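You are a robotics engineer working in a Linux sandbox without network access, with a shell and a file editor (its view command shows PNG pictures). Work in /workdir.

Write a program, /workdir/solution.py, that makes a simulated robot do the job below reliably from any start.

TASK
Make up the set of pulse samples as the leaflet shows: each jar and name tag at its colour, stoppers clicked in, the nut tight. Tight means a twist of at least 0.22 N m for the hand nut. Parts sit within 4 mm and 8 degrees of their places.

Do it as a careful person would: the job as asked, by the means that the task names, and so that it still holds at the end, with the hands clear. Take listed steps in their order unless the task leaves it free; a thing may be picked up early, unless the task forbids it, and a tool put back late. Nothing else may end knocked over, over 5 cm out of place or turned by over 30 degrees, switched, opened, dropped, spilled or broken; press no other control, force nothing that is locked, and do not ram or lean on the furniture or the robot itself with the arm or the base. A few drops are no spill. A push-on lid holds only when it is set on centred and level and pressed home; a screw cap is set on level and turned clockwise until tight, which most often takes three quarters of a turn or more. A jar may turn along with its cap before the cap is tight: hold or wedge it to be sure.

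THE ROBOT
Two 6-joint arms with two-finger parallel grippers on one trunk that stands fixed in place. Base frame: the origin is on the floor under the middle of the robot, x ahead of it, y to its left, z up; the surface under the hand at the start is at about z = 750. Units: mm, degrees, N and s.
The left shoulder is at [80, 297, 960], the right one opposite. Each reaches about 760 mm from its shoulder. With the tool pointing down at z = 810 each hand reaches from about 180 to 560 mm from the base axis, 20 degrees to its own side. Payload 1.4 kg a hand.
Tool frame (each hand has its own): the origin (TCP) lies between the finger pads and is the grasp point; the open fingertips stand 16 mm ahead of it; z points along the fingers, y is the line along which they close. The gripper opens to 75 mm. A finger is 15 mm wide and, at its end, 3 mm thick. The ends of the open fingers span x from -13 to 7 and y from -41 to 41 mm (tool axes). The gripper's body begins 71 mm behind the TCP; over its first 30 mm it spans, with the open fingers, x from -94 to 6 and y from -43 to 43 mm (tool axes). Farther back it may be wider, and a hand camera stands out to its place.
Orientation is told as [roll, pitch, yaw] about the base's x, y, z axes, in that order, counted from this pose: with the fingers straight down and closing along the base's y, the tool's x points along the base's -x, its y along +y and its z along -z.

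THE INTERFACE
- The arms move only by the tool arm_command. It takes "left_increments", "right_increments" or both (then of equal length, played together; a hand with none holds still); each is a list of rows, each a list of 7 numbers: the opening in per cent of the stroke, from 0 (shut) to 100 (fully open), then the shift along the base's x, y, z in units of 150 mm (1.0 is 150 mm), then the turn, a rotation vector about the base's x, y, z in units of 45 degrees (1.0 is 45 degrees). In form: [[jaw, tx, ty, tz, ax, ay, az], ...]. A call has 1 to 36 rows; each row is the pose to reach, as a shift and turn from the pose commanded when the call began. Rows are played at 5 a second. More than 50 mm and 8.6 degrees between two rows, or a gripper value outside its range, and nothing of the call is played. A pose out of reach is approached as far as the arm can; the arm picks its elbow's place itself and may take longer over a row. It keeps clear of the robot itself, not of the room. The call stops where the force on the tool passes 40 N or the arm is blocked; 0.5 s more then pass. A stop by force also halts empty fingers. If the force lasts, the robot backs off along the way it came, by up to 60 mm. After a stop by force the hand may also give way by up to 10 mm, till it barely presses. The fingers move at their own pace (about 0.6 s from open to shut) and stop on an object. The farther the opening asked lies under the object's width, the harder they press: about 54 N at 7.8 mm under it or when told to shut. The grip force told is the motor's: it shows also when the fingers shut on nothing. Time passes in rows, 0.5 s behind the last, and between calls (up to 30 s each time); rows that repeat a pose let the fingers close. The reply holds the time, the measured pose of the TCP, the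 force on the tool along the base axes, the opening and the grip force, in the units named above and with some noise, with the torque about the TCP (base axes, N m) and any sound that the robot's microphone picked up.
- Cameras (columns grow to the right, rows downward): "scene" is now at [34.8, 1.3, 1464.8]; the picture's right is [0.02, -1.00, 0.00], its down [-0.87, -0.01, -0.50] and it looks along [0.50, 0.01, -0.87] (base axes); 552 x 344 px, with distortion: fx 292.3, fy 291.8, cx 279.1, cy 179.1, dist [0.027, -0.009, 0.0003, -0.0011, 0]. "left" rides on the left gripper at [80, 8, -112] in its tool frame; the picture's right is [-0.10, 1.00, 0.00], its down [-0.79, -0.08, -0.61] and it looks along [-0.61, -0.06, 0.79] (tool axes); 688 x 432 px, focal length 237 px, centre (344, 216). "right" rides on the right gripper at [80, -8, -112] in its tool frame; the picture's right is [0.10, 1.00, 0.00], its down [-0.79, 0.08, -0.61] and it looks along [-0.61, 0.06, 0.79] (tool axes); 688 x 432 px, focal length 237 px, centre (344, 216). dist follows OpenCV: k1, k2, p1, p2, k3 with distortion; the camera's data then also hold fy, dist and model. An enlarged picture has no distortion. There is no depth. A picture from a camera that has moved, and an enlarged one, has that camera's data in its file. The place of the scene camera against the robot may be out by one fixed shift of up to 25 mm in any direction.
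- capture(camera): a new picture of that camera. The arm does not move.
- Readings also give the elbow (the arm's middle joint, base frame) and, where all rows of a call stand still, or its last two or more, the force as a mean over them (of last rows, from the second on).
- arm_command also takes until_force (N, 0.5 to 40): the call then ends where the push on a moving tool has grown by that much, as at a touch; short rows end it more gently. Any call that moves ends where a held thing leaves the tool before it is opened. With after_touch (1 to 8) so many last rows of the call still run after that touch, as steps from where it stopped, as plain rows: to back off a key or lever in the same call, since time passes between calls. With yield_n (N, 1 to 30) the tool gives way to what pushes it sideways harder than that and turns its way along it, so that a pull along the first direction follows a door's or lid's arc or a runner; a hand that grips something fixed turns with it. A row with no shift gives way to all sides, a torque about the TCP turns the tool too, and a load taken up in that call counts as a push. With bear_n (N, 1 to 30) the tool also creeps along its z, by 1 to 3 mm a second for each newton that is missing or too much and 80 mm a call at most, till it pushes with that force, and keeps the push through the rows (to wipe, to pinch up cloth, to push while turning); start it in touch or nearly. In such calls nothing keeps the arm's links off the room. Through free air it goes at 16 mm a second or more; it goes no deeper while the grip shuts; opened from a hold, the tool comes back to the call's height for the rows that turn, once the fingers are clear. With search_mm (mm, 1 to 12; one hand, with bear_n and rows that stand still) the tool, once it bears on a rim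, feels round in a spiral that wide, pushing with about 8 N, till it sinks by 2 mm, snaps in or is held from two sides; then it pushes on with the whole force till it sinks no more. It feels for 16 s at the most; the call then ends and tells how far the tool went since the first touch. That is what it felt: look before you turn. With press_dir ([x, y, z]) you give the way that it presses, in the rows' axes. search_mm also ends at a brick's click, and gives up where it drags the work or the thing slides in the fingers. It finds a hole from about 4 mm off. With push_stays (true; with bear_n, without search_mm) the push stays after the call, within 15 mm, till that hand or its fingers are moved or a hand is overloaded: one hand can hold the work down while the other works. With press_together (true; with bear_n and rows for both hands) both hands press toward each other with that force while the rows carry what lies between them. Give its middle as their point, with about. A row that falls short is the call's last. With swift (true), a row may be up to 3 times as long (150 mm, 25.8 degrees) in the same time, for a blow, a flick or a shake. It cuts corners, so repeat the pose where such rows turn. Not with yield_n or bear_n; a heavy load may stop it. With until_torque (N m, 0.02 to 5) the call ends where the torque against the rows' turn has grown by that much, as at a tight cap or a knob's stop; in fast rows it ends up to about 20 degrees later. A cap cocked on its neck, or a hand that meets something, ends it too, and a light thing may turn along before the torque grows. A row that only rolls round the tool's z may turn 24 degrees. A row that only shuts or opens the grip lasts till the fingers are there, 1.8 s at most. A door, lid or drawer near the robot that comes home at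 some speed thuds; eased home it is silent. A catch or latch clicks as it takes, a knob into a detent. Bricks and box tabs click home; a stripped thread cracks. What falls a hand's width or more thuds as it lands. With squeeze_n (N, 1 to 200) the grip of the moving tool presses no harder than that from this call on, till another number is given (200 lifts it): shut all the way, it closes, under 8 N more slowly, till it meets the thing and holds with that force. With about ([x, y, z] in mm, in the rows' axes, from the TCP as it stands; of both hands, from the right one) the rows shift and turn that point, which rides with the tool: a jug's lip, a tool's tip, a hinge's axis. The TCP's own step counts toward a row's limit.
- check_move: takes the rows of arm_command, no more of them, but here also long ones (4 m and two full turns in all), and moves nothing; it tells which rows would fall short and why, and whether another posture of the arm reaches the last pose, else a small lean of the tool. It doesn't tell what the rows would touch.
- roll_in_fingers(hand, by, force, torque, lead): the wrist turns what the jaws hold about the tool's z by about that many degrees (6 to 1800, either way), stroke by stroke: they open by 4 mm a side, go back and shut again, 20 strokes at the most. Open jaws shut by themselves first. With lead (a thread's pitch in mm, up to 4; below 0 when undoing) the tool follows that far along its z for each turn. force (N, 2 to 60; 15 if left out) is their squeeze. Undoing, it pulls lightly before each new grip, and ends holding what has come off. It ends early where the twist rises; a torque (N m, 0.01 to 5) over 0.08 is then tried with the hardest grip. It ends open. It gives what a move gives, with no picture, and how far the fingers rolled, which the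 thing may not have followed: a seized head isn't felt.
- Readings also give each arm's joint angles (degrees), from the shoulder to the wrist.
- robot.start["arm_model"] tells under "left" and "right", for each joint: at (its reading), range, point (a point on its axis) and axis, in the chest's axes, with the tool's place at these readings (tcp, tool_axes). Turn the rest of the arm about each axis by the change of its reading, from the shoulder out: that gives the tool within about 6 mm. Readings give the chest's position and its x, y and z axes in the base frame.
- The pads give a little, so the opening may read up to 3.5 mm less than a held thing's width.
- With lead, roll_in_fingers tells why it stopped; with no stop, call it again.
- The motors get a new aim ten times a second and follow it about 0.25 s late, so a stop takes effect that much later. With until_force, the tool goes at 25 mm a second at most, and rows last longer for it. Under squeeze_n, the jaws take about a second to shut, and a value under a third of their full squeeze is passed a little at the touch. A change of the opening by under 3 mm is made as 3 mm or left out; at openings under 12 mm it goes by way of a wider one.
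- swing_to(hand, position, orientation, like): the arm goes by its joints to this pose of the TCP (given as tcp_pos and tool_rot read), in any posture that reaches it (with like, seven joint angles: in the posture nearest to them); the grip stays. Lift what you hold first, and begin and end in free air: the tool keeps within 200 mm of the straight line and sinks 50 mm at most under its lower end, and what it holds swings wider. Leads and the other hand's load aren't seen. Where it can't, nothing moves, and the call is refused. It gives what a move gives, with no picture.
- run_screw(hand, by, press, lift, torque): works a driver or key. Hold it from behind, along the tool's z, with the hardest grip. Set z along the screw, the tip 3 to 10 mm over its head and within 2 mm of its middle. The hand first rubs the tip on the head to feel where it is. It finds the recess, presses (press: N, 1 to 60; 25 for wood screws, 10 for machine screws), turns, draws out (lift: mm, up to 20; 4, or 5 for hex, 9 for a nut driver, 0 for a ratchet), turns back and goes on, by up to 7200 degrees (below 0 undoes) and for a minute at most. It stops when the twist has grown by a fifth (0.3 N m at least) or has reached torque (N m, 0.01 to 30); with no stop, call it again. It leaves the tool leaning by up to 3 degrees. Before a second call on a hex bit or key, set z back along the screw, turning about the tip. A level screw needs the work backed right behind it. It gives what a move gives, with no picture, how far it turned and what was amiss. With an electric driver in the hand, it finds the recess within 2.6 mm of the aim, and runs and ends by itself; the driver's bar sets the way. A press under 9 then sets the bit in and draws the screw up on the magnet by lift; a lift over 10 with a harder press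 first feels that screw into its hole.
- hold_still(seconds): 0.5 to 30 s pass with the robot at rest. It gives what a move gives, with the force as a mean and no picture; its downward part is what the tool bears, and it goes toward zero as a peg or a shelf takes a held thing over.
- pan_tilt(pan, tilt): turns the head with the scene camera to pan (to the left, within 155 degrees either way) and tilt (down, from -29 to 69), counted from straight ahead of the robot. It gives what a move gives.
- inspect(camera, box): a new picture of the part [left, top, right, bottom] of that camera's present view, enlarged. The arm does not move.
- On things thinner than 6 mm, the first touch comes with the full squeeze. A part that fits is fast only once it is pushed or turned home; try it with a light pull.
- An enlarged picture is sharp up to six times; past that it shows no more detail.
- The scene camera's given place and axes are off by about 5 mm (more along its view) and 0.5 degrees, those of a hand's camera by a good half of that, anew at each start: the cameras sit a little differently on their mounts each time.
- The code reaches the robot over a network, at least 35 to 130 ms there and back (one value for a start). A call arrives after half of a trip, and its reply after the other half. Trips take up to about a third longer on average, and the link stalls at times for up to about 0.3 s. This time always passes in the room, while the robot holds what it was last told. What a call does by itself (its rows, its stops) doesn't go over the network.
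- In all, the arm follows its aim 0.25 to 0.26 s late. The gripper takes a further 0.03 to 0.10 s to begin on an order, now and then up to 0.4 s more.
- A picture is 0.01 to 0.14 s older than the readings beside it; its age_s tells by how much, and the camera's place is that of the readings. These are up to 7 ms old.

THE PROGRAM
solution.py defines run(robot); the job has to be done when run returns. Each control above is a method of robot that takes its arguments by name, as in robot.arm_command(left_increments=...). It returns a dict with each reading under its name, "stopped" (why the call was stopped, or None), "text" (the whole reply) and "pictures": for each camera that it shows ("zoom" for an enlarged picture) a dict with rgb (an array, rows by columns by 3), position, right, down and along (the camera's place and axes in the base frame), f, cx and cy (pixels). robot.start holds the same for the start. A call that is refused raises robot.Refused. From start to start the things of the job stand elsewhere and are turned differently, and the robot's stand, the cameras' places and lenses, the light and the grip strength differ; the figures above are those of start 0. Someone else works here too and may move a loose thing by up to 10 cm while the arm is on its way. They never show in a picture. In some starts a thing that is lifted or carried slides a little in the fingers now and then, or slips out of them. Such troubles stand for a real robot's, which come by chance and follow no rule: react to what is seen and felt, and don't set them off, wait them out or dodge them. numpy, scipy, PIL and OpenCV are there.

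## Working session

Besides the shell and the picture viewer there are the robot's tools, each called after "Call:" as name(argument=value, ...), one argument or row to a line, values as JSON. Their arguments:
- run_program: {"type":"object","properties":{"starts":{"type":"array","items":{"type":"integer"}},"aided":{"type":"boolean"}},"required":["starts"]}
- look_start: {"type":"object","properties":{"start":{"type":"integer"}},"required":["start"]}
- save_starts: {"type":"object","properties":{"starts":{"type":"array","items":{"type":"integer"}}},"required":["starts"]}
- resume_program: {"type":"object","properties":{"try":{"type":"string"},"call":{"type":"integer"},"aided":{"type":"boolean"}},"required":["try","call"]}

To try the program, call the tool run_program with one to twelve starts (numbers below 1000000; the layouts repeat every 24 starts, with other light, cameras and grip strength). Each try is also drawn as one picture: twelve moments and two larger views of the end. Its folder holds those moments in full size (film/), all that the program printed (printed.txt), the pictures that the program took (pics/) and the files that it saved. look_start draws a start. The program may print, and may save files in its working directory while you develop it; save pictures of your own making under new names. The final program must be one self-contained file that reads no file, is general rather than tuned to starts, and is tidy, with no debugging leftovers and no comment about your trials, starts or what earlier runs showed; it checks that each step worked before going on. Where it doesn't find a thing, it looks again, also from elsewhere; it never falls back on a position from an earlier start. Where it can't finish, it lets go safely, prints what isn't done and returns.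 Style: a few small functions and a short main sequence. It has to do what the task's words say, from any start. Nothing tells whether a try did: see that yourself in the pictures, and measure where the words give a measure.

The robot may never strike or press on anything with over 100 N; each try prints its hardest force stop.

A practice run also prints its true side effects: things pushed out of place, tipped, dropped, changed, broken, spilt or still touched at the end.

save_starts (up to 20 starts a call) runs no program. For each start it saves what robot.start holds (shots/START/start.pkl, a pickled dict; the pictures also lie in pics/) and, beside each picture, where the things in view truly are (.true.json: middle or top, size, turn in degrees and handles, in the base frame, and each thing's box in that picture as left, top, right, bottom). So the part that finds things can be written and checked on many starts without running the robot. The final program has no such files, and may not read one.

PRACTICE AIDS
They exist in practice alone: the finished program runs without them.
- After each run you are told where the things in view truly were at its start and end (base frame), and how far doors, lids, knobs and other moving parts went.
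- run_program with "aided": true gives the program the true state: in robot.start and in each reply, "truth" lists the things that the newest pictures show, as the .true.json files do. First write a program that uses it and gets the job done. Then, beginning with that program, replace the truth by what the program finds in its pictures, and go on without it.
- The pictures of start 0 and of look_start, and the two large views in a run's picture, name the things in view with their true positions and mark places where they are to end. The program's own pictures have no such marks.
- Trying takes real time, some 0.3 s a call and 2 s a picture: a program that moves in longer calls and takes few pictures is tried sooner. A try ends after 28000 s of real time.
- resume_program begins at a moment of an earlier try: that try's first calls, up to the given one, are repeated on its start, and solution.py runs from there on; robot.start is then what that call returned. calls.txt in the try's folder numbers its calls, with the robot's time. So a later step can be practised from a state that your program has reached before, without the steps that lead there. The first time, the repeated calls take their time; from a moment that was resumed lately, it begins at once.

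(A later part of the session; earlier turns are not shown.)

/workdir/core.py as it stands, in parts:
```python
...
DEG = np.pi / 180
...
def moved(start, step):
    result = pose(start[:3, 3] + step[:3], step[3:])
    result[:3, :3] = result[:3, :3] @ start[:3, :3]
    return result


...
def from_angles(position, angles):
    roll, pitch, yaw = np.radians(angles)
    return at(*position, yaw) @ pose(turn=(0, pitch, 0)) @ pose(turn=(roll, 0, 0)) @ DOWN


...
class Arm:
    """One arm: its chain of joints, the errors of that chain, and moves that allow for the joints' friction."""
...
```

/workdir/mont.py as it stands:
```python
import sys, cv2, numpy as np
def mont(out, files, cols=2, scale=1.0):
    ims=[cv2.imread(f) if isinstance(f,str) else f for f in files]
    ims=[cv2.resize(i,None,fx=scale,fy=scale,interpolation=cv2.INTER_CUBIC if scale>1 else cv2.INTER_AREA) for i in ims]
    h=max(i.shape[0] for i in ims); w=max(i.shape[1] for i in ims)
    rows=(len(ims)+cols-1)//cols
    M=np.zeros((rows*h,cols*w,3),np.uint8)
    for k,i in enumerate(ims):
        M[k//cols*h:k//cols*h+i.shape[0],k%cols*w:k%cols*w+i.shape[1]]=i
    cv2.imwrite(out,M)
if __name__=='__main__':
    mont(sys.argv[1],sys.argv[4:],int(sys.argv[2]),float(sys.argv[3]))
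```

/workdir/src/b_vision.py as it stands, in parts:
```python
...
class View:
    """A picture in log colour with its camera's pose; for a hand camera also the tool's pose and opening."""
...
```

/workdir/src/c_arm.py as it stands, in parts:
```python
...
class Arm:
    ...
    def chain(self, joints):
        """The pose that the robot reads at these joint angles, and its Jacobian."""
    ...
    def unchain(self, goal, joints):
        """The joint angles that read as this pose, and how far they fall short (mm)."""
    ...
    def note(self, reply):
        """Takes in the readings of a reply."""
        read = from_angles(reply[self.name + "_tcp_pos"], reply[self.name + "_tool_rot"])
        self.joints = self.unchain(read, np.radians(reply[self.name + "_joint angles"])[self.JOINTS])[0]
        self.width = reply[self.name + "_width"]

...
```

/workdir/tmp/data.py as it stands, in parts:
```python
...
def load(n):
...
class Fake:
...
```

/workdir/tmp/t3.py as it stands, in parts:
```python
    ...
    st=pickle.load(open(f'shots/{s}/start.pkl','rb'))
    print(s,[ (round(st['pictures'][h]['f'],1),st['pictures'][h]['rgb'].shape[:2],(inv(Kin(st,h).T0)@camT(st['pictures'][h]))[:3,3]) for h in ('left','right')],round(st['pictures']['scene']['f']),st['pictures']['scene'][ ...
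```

View /workdir/runs/012_start0/fits0.png

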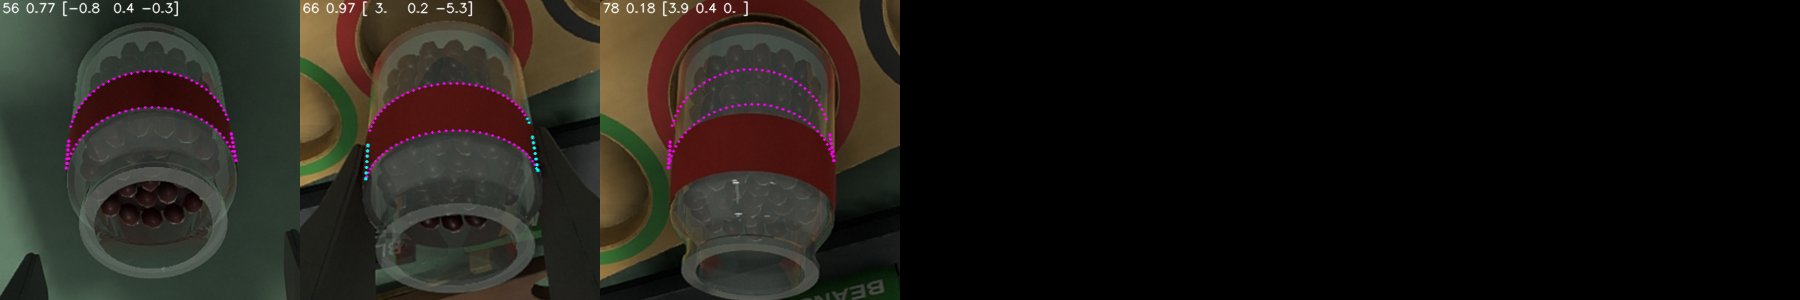

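View /workdir/runs/012_start0/film.png

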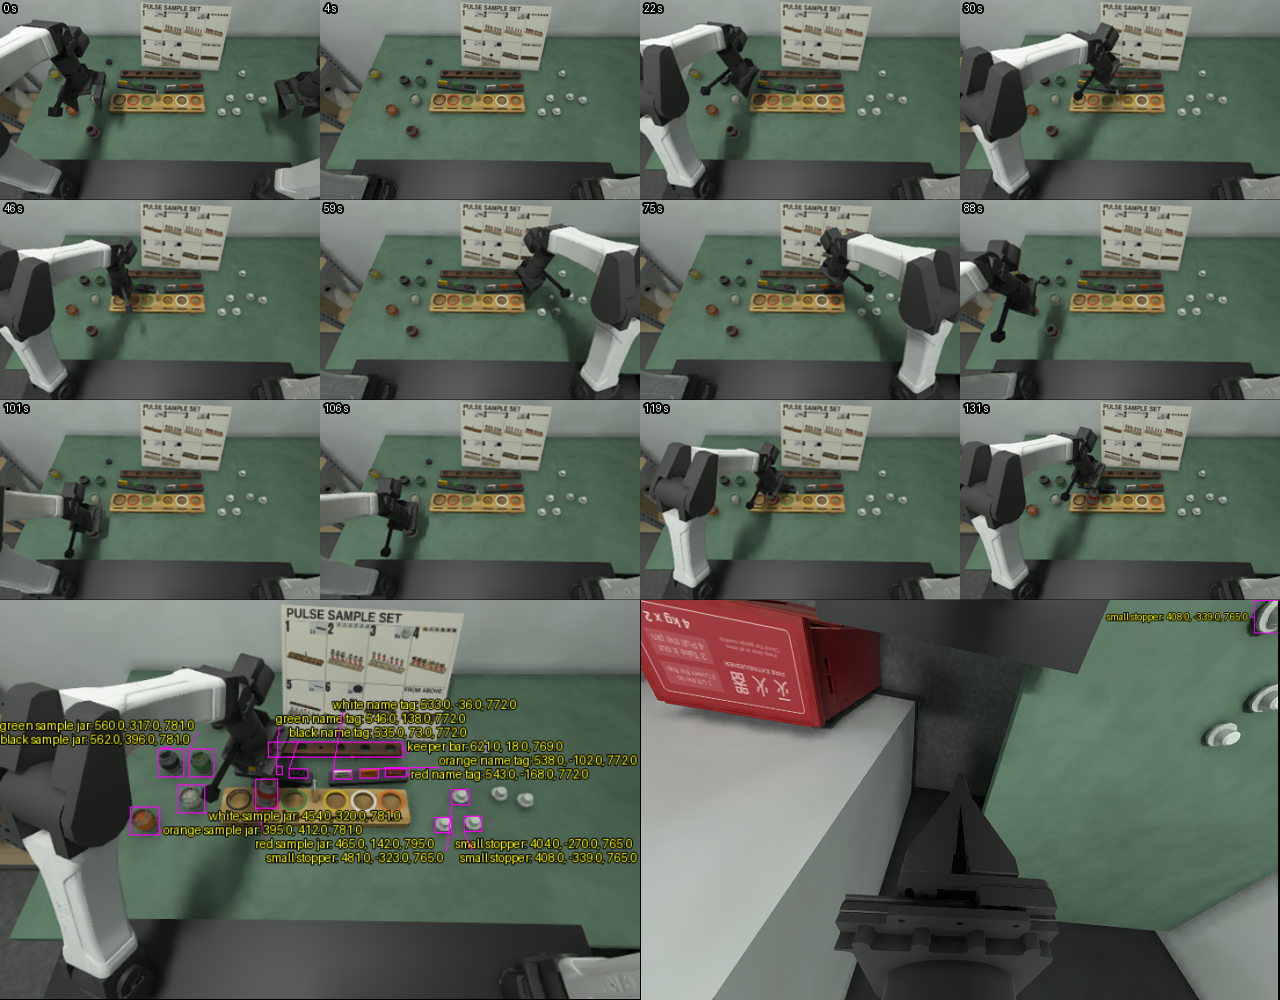

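```bash
cd /workdir/tmp; cat >> data.py <<'EOF'
def replay(run,n,name='left'):
    """(call, commanded joints, measured joints, wrench, reply) for each arm_command of an arm"""
    LOG,FITS=pickle.load(open(f'/workdir/runs/{run}/log.pkl','rb'))
    a=Arm(Fake(n%24),name); a.robot=None
    import json
    cmd=a.command; out=[]
    for k,f,kw,rep in LOG:
        if f=='swing_to' and kw['hand']==name: cmd=from_angles(kw['position'],kw['orientation']); a.note(rep)
        if f=='arm_command' and name+'_increments' in kw:
            cmd=moved(cmd,np.array(kw[name+'_increments'][-1][1:])*np.repeat([150,45*DEG],3)); a.note(rep)
            qc=a.unchain(cmd,a.joints)[0]
            out.append((k,qc,a.joints.copy(),np.r_[rep[name+'_force'],rep[name+'_wrist_torque']],a.chain(a.joints)[1],rep,kw))
            if rep['stopped']: cmd=a.chain(a.joints)[0]
    return out,FITS
def view_of(f):
    lens=dict(f['lens'],rgb=cv2.imdecode(f['png'],1)); return View(lens,f['camera'],f['balance'],f['tool'],f['opening'])
EOF
cat > a.py <<'EOF'
from data import *
o,F=replay('012_start0',0)
last=None; A=[];B=[]
for k,qc,q,w,J,rep,kw in o:
    J=J.copy(); J[:3]/=1000; tau=J.T@w; A.append(qc-q); B.append(tau)
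    if k>54: print(k,'moved',np.degrees(q-last),'lag',np.degrees(qc-q),'F',w[:3],rep['left_width'],rep['left_grasp_force'])
    last=q
A=np.array(A);B=np.array(B); print('K',(A*B).sum(0)/(A*A).sum(0), 'res',(B-A*(A*B).sum(0)/(A*A).sum(0)).std(0))
print(o[-3][5]['text'])
EOF
python3 a.py
```

```text
55 moved [-23.51 -25.46  48.56 -30.21  -7.28 -48.63] lag [ 0.46  0.72  0.67 -0.88  0.5   0.67] F [-0.5  1.8  2.2] 56.8 0.1
57 moved [-0.09 -0.05  0.01 -0.55 -0.64  0.2 ] lag [ 0.05 -0.03  0.05 -0.45 -0.61  0.62] F [2.  0.6 1.6] 56.8 0.0
58 moved [ 0.06  0.03 -0.09  0.37  0.02  0.06] lag [-0.06 -0.03  0.09  0.79 -0.7   0.17] F [2.7 0.4 0.1] 56.8 0.1
59 moved [-0.09  0.12 -0.05  0.32 -0.03 -0.09] lag [ 0.09 -0.12  0.05  0.83 -0.    0.1 ] F [ 0.5 -0.6  0. ] 56.8 0.1
60 moved [  0.76   8.05   6.04 -14.19   0.62   0.06] lag [ 0.11  0.48  0.5  -0.3   0.37 -1.  ] F [0.8 1.8 3.8] 56.8 0.0
61 moved [-0.6  -0.22 -0.04  0.02 -0.31 -0.67] lag [-0.24 -1.42 -1.11  0.97 -0.51 -0.52] F [ 0.6 -1.9 -3.5] 56.8 0.0
62 moved [-0.01 -0.11 -0.3   0.12  0.18  0.28] lag [-0.16 -1.48 -1.02  1.11 -0.01  0.71] F [ 0.6  0.  -5.1] 56.8 0.1
63 moved [-0.05  0.1   0.01 -0.01 -0.11 -0.04] lag [ 0.05 -0.1  -0.01  0.01  0.11  0.04] F [-0.4  0.1  0.5] 44.2 53.7
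64 moved [ 0.02 -5.03 -2.33  7.56  0.01  0.02] lag [-0.22 -1.41 -1.5   1.28 -0.08 -0.36] F [ 0.3  0.  -4.7] 44.2 53.6
65 moved [ 21.43  37.26 -52.65  14.74   0.28   0.89] lag [ 0.22  1.24  1.06 -1.25 -0.77 -1.04] F [ 0.6 -0.2  2.9] 44.2 53.5
67 moved [ 0.02 -0.94  4.97 -4.87 -0.64 -0.74] lag [ 0.37 -1.79  0.9  -1.53 -0.61 -0.52] F [ 6.5 -2.8 -2.2] 44.2 53.8
68 moved [-0.01 -0.08  0.25 -0.85 -0.01  0.27] lag [ 0.39 -1.96  0.53 -1.01 -0.27  0.62] F [ 6.1 -1.8 -2.3] 44.2 53.7
69 moved [-0.03 -0.05 -0.09  0.33 -0.01 -0.03] lag [ 0.42 -2.1  -1.36  0.99 -0.18  0.8 ] F [ 1.   0.6 -4.3] 44.2 54.0
70 moved [ 0.04  0.07 -0.62  0.26  0.05  0.14] lag [ 0.46 -2.33 -0.85 -0.07 -0.16  0.66] F [ 0.2  0.9 -4.5] 44.2 54.3
71 moved [ 0.05  0.03  0.19  0.5  -0.09  0.33] lag [-0.05 -0.03 -0.19  0.71 -0.86  0.45] F [ 0.2  0.  -1. ] 44.2 54.0
72 moved [ 0.02 -0.59  0.72 -1.14  0.14 -0.17] lag [ 0.37 -1.96  0.37 -0.71  0.06 -0.77] F [ 7.3 -2.9 -1.7] 44.2 53.6
73 moved [ 0.02  0.08  0.17 -0.65 -0.09  0.02] lag [-0.02 -0.08 -0.17 -0.5  -0.86 -1.07] F [ 1.4 -0.7  0. ] 44.2 53.6
74 moved [-0.07  0.07 -0.05  0.95 -0.12 -0.63] lag [ 0.23  0.99 -1.56  0.82 -0.14 -0.61] F [-4.9  2.  -0.3] 44.2 53.3
75 moved [ 0.11  0.61  0.32 -0.92  0.27  0.2 ] lag [ 0.35  2.21  1.16 -2.94  0.35  0.64] F [-2.5  1.8  8.8] 44.2 54.2
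76 moved [-0.07  0.28  0.19 -0.98 -0.03 -0.07] lag [ 0.07 -0.28 -0.19  0.98  0.03  0.07] F [ 0.5 -0.2  0.2] 57.3 0.1
77 moved [-0.37 -6.04 -7.71 13.35 -0.06 -0.15] lag [-0.06 -1.56 -1.36  0.83 -0.16 -0.59] F [-0.5 -0.4 -3.5] 57.3 0.0
K [-37.08 -17.33 -70.19  -1.55   0.41  -7.96] res [0.22 0.8  0.79 0.97 0.14 0.09]
time: 126.8
left_tcp_pos: [450.7, 142.0, 819.0]
left_tool_rot: [3.2, -19.1, -23.6]
left_force: [-2.5, 1.8, 8.8]
left_mean force: [-1.91, 1.21, 8.31]
left_wrist_torque: [0.07, 0.3, -0.06]
left_width: 44.2
left_grasp_force: 54.2
left_joint angles: [23.3, 32.9, 0.0, 99.7, 28.3, 93.1, -0.3]
left_elbow: [210.1, 235.2, 1181.9]
right_tcp_pos: [76.3, -490.8, 992.5]
right_tool_rot: [-0.8, 3.2, -89.1]
right_force: [0.6, -2.2, 0.5]
right_mean force: [0.72, -2.29, 0.81]
right_wrist_torque: [-0.04, 0.07, -0.04]
right_width: 0.0
right_grasp_force: 41.9
right_joint angles: [-85.4, -5.1, 0.0, 107.2, 81.0, 90.6, 3.7]
right_elbow: [60.0, -297.0, 1222.8]
left joints allow a turn about the tool's z of: [120.0, -120.0]
chest position: [-0.1, 0.1, 960.0]
chest axes: [[1.0, 0.0, 0.0001], [0.0, 1.0, 0.0], [-0.0001, 0.0, 1.0]]
head pan, tilt: [0.9, 60.0]
```

```bash
cd /workdir && ls && cat build.sh && wc -l src/*.py && cat src/a_base.py src/b_vision.py
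```

```text
__pycache__
build.sh
core.py
dev.py
kin.py
mont.py
pics
runs
shots
solution.py
src
start0
tmp
vis.py
#!/bin/bash
cd /workdir; cat src/*.py > core.py
   98 src/a_base.py
  316 src/b_vision.py
  127 src/b_z_parts.py
  246 src/c_arm.py
  116 src/d_scene.py
   67 src/e_bench.py
   84 src/f_plan.py
  112 src/g_carry.py
 1166 total
"""Makes up the pulse sample set: jars, stoppers, name tags, keeper bar and hand nut.

Lengths are in mm and poses are 4x4 matrices. The pose of a part is that of the middle of its foot.
Each arm is calibrated by looking at the tray, and every grasp and fit is steered by its hand camera.
"""
import cv2
import numpy as np
from scipy.optimize import least_squares

TABLE = 750.0
TRAY_TOP = 769.5
COLOURS = ("black", "red", "green", "yellow", "white", "orange")
POCKET_Y = dict(zip(COLOURS, (182.0, 116.0, 50.0, -50.0, -116.0, -182.0)))
SLOT_X, SLOT_FLOOR, POCKET_FLOOR = -46.0, -12.0, -12.0
RGB = dict(black=(52, 53, 55), red=(150, 50, 46), green=(62, 128, 62), yellow=(185, 152, 32),
           white=(195, 195, 190), orange=(190, 95, 35), wood=(165, 130, 72), flank=(100, 80, 38),
           mat=(85, 103, 91), slot=(55, 38, 15), brown=(92, 66, 56), finger=(35, 35, 35))
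PAD = 10.0  # the spot of the pads that is laid on a part lies this far ahead of the TCP
RELAY_COST = 10.0
DOWN = np.diag([-1.0, 1.0, -1.0, 1.0])
DEG = np.pi / 180


class Trouble(Exception):
    """A step that did not work."""


# ---------------------------------------------------------------- geometry

def pose(shift=(0, 0, 0), turn=(0, 0, 0)):
    """The pose with this shift and rotation vector."""
    result = np.eye(4)
    result[:3, :3] = cv2.Rodrigues(np.array(turn, float))[0]
    result[:3, 3] = shift
    return result


def at(x=0.0, y=0.0, z=0.0, yaw=0.0):
    return pose((x, y, z), (0, 0, yaw))


def rotvec(matrix):
    r = matrix[:3, :3]
    axis = np.array([r[2, 1] - r[1, 2], r[0, 2] - r[2, 0], r[1, 0] - r[0, 1]]) / 2
    sine = np.linalg.norm(axis)
    return axis * np.arctan2(sine, (np.trace(r) - 1) / 2) / max(sine, 1e-12)


def yaw_of(matrix):
    return np.arctan2(matrix[1, 0], matrix[0, 0])


def inverse(matrix):
    return np.linalg.inv(matrix)


def apply(matrix, points):
    return np.asarray(points, float) @ matrix[:3, :3].T + matrix[:3, 3]


def gap(start, goal):
    """The shift and rotation vector that lead from one pose to another, in the outer frame."""
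    return np.r_[goal[:3, 3] - start[:3, 3], rotvec(goal[:3, :3] @ start[:3, :3].T)]


def moved(start, step):
    result = pose(start[:3, 3] + step[:3], step[3:])
    result[:3, :3] = result[:3, :3] @ start[:3, :3]
    return result


def raised(matrix, height):
    return at(z=height) @ matrix


def frame(axes, origin):
    """The pose whose axes come nearest to these three rounded ones."""
    u, _, v = np.linalg.svd(np.transpose(axes))
    result = pose(origin)
    result[:3, :3] = u @ v
    return result


def from_angles(position, angles):
    roll, pitch, yaw = np.radians(angles)
    return at(*position, yaw) @ pose(turn=(0, pitch, 0)) @ pose(turn=(roll, 0, 0)) @ DOWN


def to_angles(matrix):
    r = matrix @ DOWN
    return np.degrees([np.arctan2(r[2, 1], r[2, 2]), -np.arcsin(r[2, 0]), yaw_of(r)])


def pointing(position, heading, tilt):
    """A tool pose whose fingers point down, tilted forward along the heading."""
    return at(*position, heading) @ pose(turn=(0, -tilt, 0)) @ DOWN


# ---------------------------------------------------------------- pictures

def shade(name):
    return np.log(np.array(RGB[name]) + 12.0)


def tint(colours):
    return colours @ (np.eye(3) - 1 / 3).astype(colours.dtype)


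def log_colour(picture):
    return cv2.GaussianBlur(np.log(picture["rgb"].astype(np.float32) + 12), (0, 0), 0.7)


def balance_of(picture):
    """What has to be added to a picture's log colour to give the mat its proper colour."""
    offsets = shade("mat") - log_colour(picture)[::4, ::4].reshape(-1, 3)
    greenish = offsets[np.abs(offsets @ [1, -1, 0] - 0.06) < 0.13]
    return np.median(greenish, 0) if len(greenish) > 100 else np.zeros(3)


def camera_pose(picture):
    return frame([picture["right"], picture["down"], picture["along"]], picture["position"])


def project(lens, points):
    """Pixels of points given in the camera's frame."""
    x, y = np.moveaxis(points[..., :2] / np.maximum(points[..., 2:], 1.0), -1, 0)
    if "dist" in lens:
        k1, k2, p1, p2, k3 = lens["dist"]
        r = np.minimum(x * x + y * y, 2.5)
        g = 1 + k1 * r + k2 * r ** 2 + k3 * r ** 3
        x, y = x * g + 2 * p1 * x * y + p2 * (r + 2 * x * x), y * g + p1 * (r + 2 * y * y) + 2 * p2 * x * y
    return np.stack([x * lens["f"] + lens["cx"], y * lens.get("fy", lens["f"]) + lens["cy"]], -1) - 0.5


def enlarge(robot, camera, middle, zoom):
    """An enlarged picture around a point given in the camera's frame."""
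    lens = robot.start["pictures"][camera]
    size = np.array(lens["rgb"].shape[1::-1])
    half = size / zoom / 2
    centre = np.clip(project(lens, middle), half, size - half)
    box = [int(round(v)) for v in np.r_[centre - half, centre + half]]
    return robot.inspect(camera=camera, box=box)["pictures"]["zoom"]


def finger_back(z):
    """How far the wedge of a finger reaches along the tool's x."""
    return np.interp(z, [-48, -35, -14, 16], [-94, -68, -38, -7])


def finger_thickness(z):
    return np.interp(z, [-48, -12, 16], [22, 7, 2.5])


class View:
    """A picture in log colour with its camera's pose; for a hand camera also the tool's pose and opening."""

    def __init__(self, picture, camera, balance=0.0, tool=None, opening=0.0):
        self.lens, self.camera, self.tool, self.opening = picture, camera, tool, opening
        self.image = (log_colour(picture) + balance).astype(np.float32)
        self.eye, self.inward, self.faces = camera[:3, 3], inverse(camera), {}

    def face(self, colour):
        """A map of how far each pixel has this colour, in light or in shade."""
        if colour not in self.faces:
            seen, wanted = tint(self.image), tint(shade(colour)).astype(np.float32)
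            light = self.image.mean(-1) - shade("mat").mean()
            if colour == "black":
                member = np.exp(-((seen - wanted) ** 2).sum(-1) / 0.03) * np.clip((-0.2 - light) / 0.25, 0, 1)
            elif colour == "white":
                member = np.interp(np.linalg.norm(seen - wanted, axis=-1), [0.05, 0.12], [1, 0])
                member = np.maximum(member * np.clip((0.4 + light) / 0.25, 0, 1), member ** 0.3 * (light > 0.4))
            else:
                along = seen @ wanted / (wanted @ wanted)
                across = ((seen - along[..., None] * wanted) ** 2).sum(-1) / (wanted @ wanted + 0.1)
                member = np.exp(-across / 0.06) * np.interp(along, [0.5, 0.7, 1.8, 2.2], [0, 1, 1, 0])
            self.faces[colour] = member.astype(np.float32)
        return self.faces[colour]

    def pixels(self, points):
        return project(self.lens, apply(self.inward, points))

    def scale(self, point):
        """Pixels to the millimetre at a point."""
        return self.lens["f"] / max(apply(self.inward, point)[2], 30.0)

    def sample(self, pixels, image=None):
        image = self.image if image is None else image
        grid = pixels.astype(np.float32)
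        return cv2.remap(image, grid[..., 0], grid[..., 1], cv2.INTER_LINEAR, borderMode=cv2.BORDER_REPLICATE)

    def shows(self, points):
        """Which points are inside the picture and not behind the gripper."""
        pixels = self.pixels(points)
        seen = (pixels > 3).all(-1) & (pixels < np.array(self.image.shape[1::-1]) - 4).all(-1)
        seen &= apply(self.inward, points)[..., 2] > 20
        if self.tool is not None:
            eye, ends = apply(inverse(self.tool), self.eye), apply(inverse(self.tool), points)
            for level in (-90, -75, -62, -50, -40, -30, -22, -15, -8, -2, 4, 9, 13, 17):
                share = (level - eye[2]) / np.maximum(ends[..., 2] - eye[2], 1e-3)
                x, y, _ = np.moveaxis(eye + share[..., None] * (ends - eye), -1, 0)
                side = np.abs(y) - self.opening / 2
                solid = (side > -1.5) & (side < finger_thickness(level) + 3) if level > -60 else side < 25
                seen &= ~(solid & (share < 1) & (x < 8) & (x > finger_back(level) - 2))
        return seen


# ---------------------------------------------------------------- outlines and their fit

def arc(centre, radius, count, first=0.0, last=360.0, outward=1):
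    """Edge points, each with its tangent and the way out of the face that it bounds."""
    angle = np.radians(first + (last - first) * (np.arange(count) + 0.5) / count)
    ray = np.c_[np.cos(angle), np.sin(angle), 0 * angle]
    return np.stack([np.array(centre) + radius * ray, np.cross([0, 0, 1], ray), outward * ray], 1)


def line(first, last, outward, count):
    first, along = np.array(first, float), np.subtract(last, first)
    return np.array([(first + along * (k + 0.5) / count, along / np.linalg.norm(along), outward)
                     for k in range(count)])


def between(edges, inside, outside):
    """Edges with the change of colour that is to be met across them."""
    change = np.broadcast_to(shade(outside) - shade(inside), (len(edges), 1, 3))
    return np.concatenate([edges, change], 1)


def flanks(radius, low, high, eye):
    """The two upright edges of a cylinder as an eye sees it."""
    toward, spread = np.arctan2(eye[1], eye[0]), np.arccos(min(radius / np.hypot(*eye[:2]), 1))
    rays = [np.array([np.cos(angle), np.sin(angle), 0]) for angle in (toward - spread, toward + spread)]
    return np.concatenate([line(radius * ray + [0, 0, low], radius * ray + [0, 0, high], ray, int(high - low) // 2 + 1)
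                           for ray in rays])


def turned_outline(profile, eye):
    """The silhouette of a turned body, whose profile is a list of (radius, height) from foot to top."""
    corners = np.array([(0, 0), *profile, (0, profile[-1][1])], float)
    steps = np.diff(corners, axis=0)
    normals = steps[:, ::-1] * [1, -1] / np.linalg.norm(steps, axis=1)[:, None]
    parts = [flanks(r, low + 0.5, high - 0.5, eye) for (r, low), (s, high) in zip(profile, profile[1:]) if r == s]
    for (radius, height), (outward, upward) in zip(profile, normals[:-1] + normals[1:]):
        parts.append(arc((0, 0, height), radius, int(3 * radius), outward=outward))
        parts[-1][:, 2, 2] = upward
    edges = np.concatenate(parts)
    beside = edges[:, 0] + 0.25 * edges[:, 2]
    rays = (beside - eye) / np.linalg.norm(beside - eye, axis=1)[:, None]
    spots = beside + np.arange(-35, 35, 0.5)[:, None, None] * rays
    inside = np.hypot(spots[..., 0], spots[..., 1]) < np.interp(spots[..., 2], *corners[1:-1].T[::-1], 0, 0)
    return edges[~inside.any(0)]


def block_outline(low, high, eye, corner):
    """The silhouette of a block between two corners, without the ends of its edges."""
    bounds, parts = np.array([low, high], float), []
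    facing = [eye < bounds[0], eye > bounds[1]]
    for axis, (a, b) in enumerate(((1, 2), (0, 2), (0, 1))):
        length = high[axis] - low[axis] - 2 * corner
        for i, j in np.ndindex(2, 2):
            if facing[i][a] != facing[j][b] and length > 0:
                ends, outward = bounds + [[corner], [-corner]], np.zeros(3)
                ends[:, a], ends[:, b], outward[[a, b]] = bounds[i, a], bounds[j, b], (2 * i - 1, 2 * j - 1)
                parts.append(line(*ends, outward, int(2.5 * length ** 0.6)))
    return np.concatenate(parts)


def tray_outline():
    parts = [between(line((34.6, -212, 0), (34.6, 212, 0), (1, 0, 0), 50), "wood", "mat"),
             between(line((-61, -212, -1), (-61, 212, -1), (-1, 0, 0), 60), "wood", "flank")]
    for colour, y in POCKET_Y.items():
        parts += [between(arc((0, y, 0), 30.85, 48), colour, "wood"),
                  between(arc((0, y, 0), 25.15, 24), "wood", colour)]
        for s in (1, -1):
            x, z = SLOT_X + 3.15 * s, -0.7 - 0.3 * s
            parts += [between(line((x, y - 20, z), (x, y + 20, z), (s, 0, 0), 10), "slot", "wood"),
                      between(line((-48, y + 22.7 * s, -0.8), (-44, y + 22.7 * s, -0.8), (0, s, 0), 3),
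                              "slot", "wood")]
    parts += [between(line((-52, 221.6 * s, -0.2), (26, 221.6 * s, -0.2), (0, s, 0), 16), "wood", "mat")
              for s in (1, -1)]
    return np.concatenate(parts)


def finger_outline():
    """The outline of the fully opened fingers, in the tool's frame."""
    parts = []
    for s in (1, -1):
        parts += [line((5.5, 40.9 * s, 14), (5.5, 45.1 * s, -9.5), (0, s, 0), 14),
                  line((5.5, 46.1 * s, -13.1), (5.3, 57.2 * s, -39.3), (0, s, 0), 14),
                  line((5.5, 39.3 * s, 15.9), (5.5, 40.2 * s, 15.9), (0, 0, 1), 4),
                  line((-8.7, 38.1 * s, 14.6), (-37, 39.6 * s, -13.4), (0, -s, 0), 14)]
    return between(np.concatenate(parts), "finger", "mat")


TRAY = tray_outline()


def drawn(view, outline, where):
    """Pixels, outward normals in the picture and visibility of an outline at a pose."""
    points = apply(where, outline[:, 0])
    pixels = view.pixels(points)
    along, out = (view.pixels(points + 0.1 * outline[:, k] @ where[:3, :3].T) - pixels for k in (1, 2))
    normals = np.c_[along[:, 1], -along[:, 0]]
    normals *= np.sign((normals * out).sum(1, keepdims=True)) / (np.linalg.norm(normals, axis=1)[:, None] + 1e-12)
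    return pixels, normals, view.shows(points)


def likeness(change, wanted):
    """How much of the wanted change of colour a change holds, less what it holds besides."""
    size = np.linalg.norm(wanted, axis=-1)
    along = (change * wanted).sum(-1) / size
    return (along - np.sqrt(np.maximum((change ** 2).sum(-1) - along ** 2, 0))) / size


def stepping_out(change, inner, outer):
    """How well a change of colour fits the edge of a face, given how far either side has the face's colour."""
    return np.tanh(np.sqrt((change ** 2).sum(-1) + 5 * (tint(change) ** 2).sum(-1)) / 0.45) * inner * (1 - 0.5 * outer)


def find_edges(view, pixels, normals, wanted, reach, face=None):
    """Where the edge lies along each normal, and whether it is a clear one.

    An edge is the wanted change of colour or, given a map of the face's colour, any step out of that face.
    """
    steps = np.arange(-2 * int(reach + 3), 2 * int(reach + 3) + 1) / 2
    spots = pixels[:, None] + steps[:, None] * normals[:, None]
    profile = view.sample(spots)
    change = profile[:, 6:] - profile[:, :-6]
    if face is None:
        score = np.minimum(likeness(change, wanted[:, None]), 1.2)
    else:
        member = view.sample(spots, face)
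        score = stepping_out(change, member[:, :-6], member[:, 6:])
    best = np.argmax(score * (1 - 0.3 * (steps[3:-3] / reach) ** 2), 1)
    rows = np.arange(len(best))
    slope = (np.diff(np.exp(profile), axis=1) * change[rows, best][:, None]).sum(2)
    middles = steps[:-1] + 0.25
    weight = np.maximum(slope, 0) ** 2 * (np.abs(middles - steps[best + 3][:, None]) < 2.1)
    return (weight * middles).sum(1) / (weight.sum(1) + 1e-9), score[rows, best] > 0.2


def fit(view, outline, guess, spread, reaches=(8, 5, 3, 2), face=None):
    """The pose at which an outline lies on the picture's edges, and the share and number of points that do.

    spread tells how far each of the guess's six freedoms may be off (mm, degrees), in the thing's own axes.
    """
    stiffness = (0.5 / (np.array(spread, float) * [1, 1, 1, DEG, DEG, DEG])) ** 2
    where, good, seen = guess, np.zeros(0), np.zeros(0)
    for reach in reaches:
        pixels, normals, seen = drawn(view, outline, where)
        if seen.sum() < 10:
            return guess, 0.0, 0
        offset, clear = find_edges(view, pixels[seen], normals[seen], outline[seen, -1], reach, face)
        targets = (pixels[seen] + offset[:, None] * normals[seen])[clear]
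        normals, points = normals[seen][clear], outline[seen, 0][clear]
        for _ in range(4):
            now = view.pixels(apply(where, points))
            error = ((targets - now) * normals).sum(1)
            pull = np.transpose([((view.pixels(apply(where, points + 0.1 * axis)) - now) * normals).sum(1) * 10
                                 for axis in np.eye(3)])
            rows = np.c_[pull, np.cross(points, pull)]
            weight = 1 / (1 + (error / (0.25 * reach)) ** 2) ** 2
            drift = inverse(guess) @ where
            step = np.linalg.solve(rows.T @ (rows * weight[:, None]) + np.diag(stiffness),
                                   rows.T @ (error * weight) - stiffness * np.r_[drift[:3, 3], rotvec(drift)])
            where = where @ pose(step[:3], step[3:])
        good = np.abs(error) < 0.45 * reach
    return where, good.sum() / seen.sum(), int(good.sum())


def best_of(view, outline, poses, face=None):
    """The one of these poses at which an outline lies best on the picture's edges, and its score."""
    middle = poses[len(poses) // 2]
    _, normals, seen = drawn(view, outline, middle)
    if seen.sum() < 10:
        return middle, 0.0
    keep = np.flatnonzero(seen)[::seen.sum() // (240 if face is None else 80) + 1]
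    pixels = view.pixels(outline[keep, 0] @ poses[:, :3, :3].transpose(0, 2, 1) + poses[:, None, :3, 3])
    offset = normals[keep] * max(1.7, 1.3 * view.scale(middle[:3, 3]))
    inner, outer = pixels - offset, pixels + offset
    change = view.sample(outer) - view.sample(inner)
    if face is None:
        score = np.clip(likeness(change, outline[keep, 3]), 0, 0.6).mean(1)
    else:
        score = stepping_out(change, view.sample(inner, face), view.sample(outer, face)).mean(1)
    return poses[score.argmax()], score.max()


def around(guess, xs=(0,), ys=(0,), zs=(0,), turns=((0, 0, 0),)):
    """Poses on a grid round a guess, in its own axes."""
    shifts = np.stack(np.meshgrid(xs, ys, zs, indexing="ij"), -1).reshape(-1, 3)
    poses = np.repeat([pose(turn=turn) for turn in turns], len(shifts), 0)
    poses[:, :3, 3] = np.tile(shifts, (len(turns), 1))
    return guess @ poses


def span(half, step):
    return np.arange(-(half // step), half // step + 1) * step


def swivel(view, outline, guess, reach):
    """The guess, turned about the camera by up to reach degrees to where the outline matches best."""
    grid, found = span(reach, 160 / view.lens["f"]) * DEG, []
    for roll in span(reach, 1.5) * DEG:
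        turns = np.array([pose(turn=(a, b, roll)) for a in grid for b in grid])
        found.append(best_of(view, outline, view.camera @ turns @ view.inward @ guess))
    return max(found, key=lambda entry: entry[1])[0]


def shuffle(view, outline, guess):
    """The guess, moved over the table to where the outline matches best."""
    turns = [(0, 0, turn * DEG) for turn in span(3, 1)]
    return best_of(view, outline, around(guess, span(20, 2), span(20, 2), turns=turns))[0]
```

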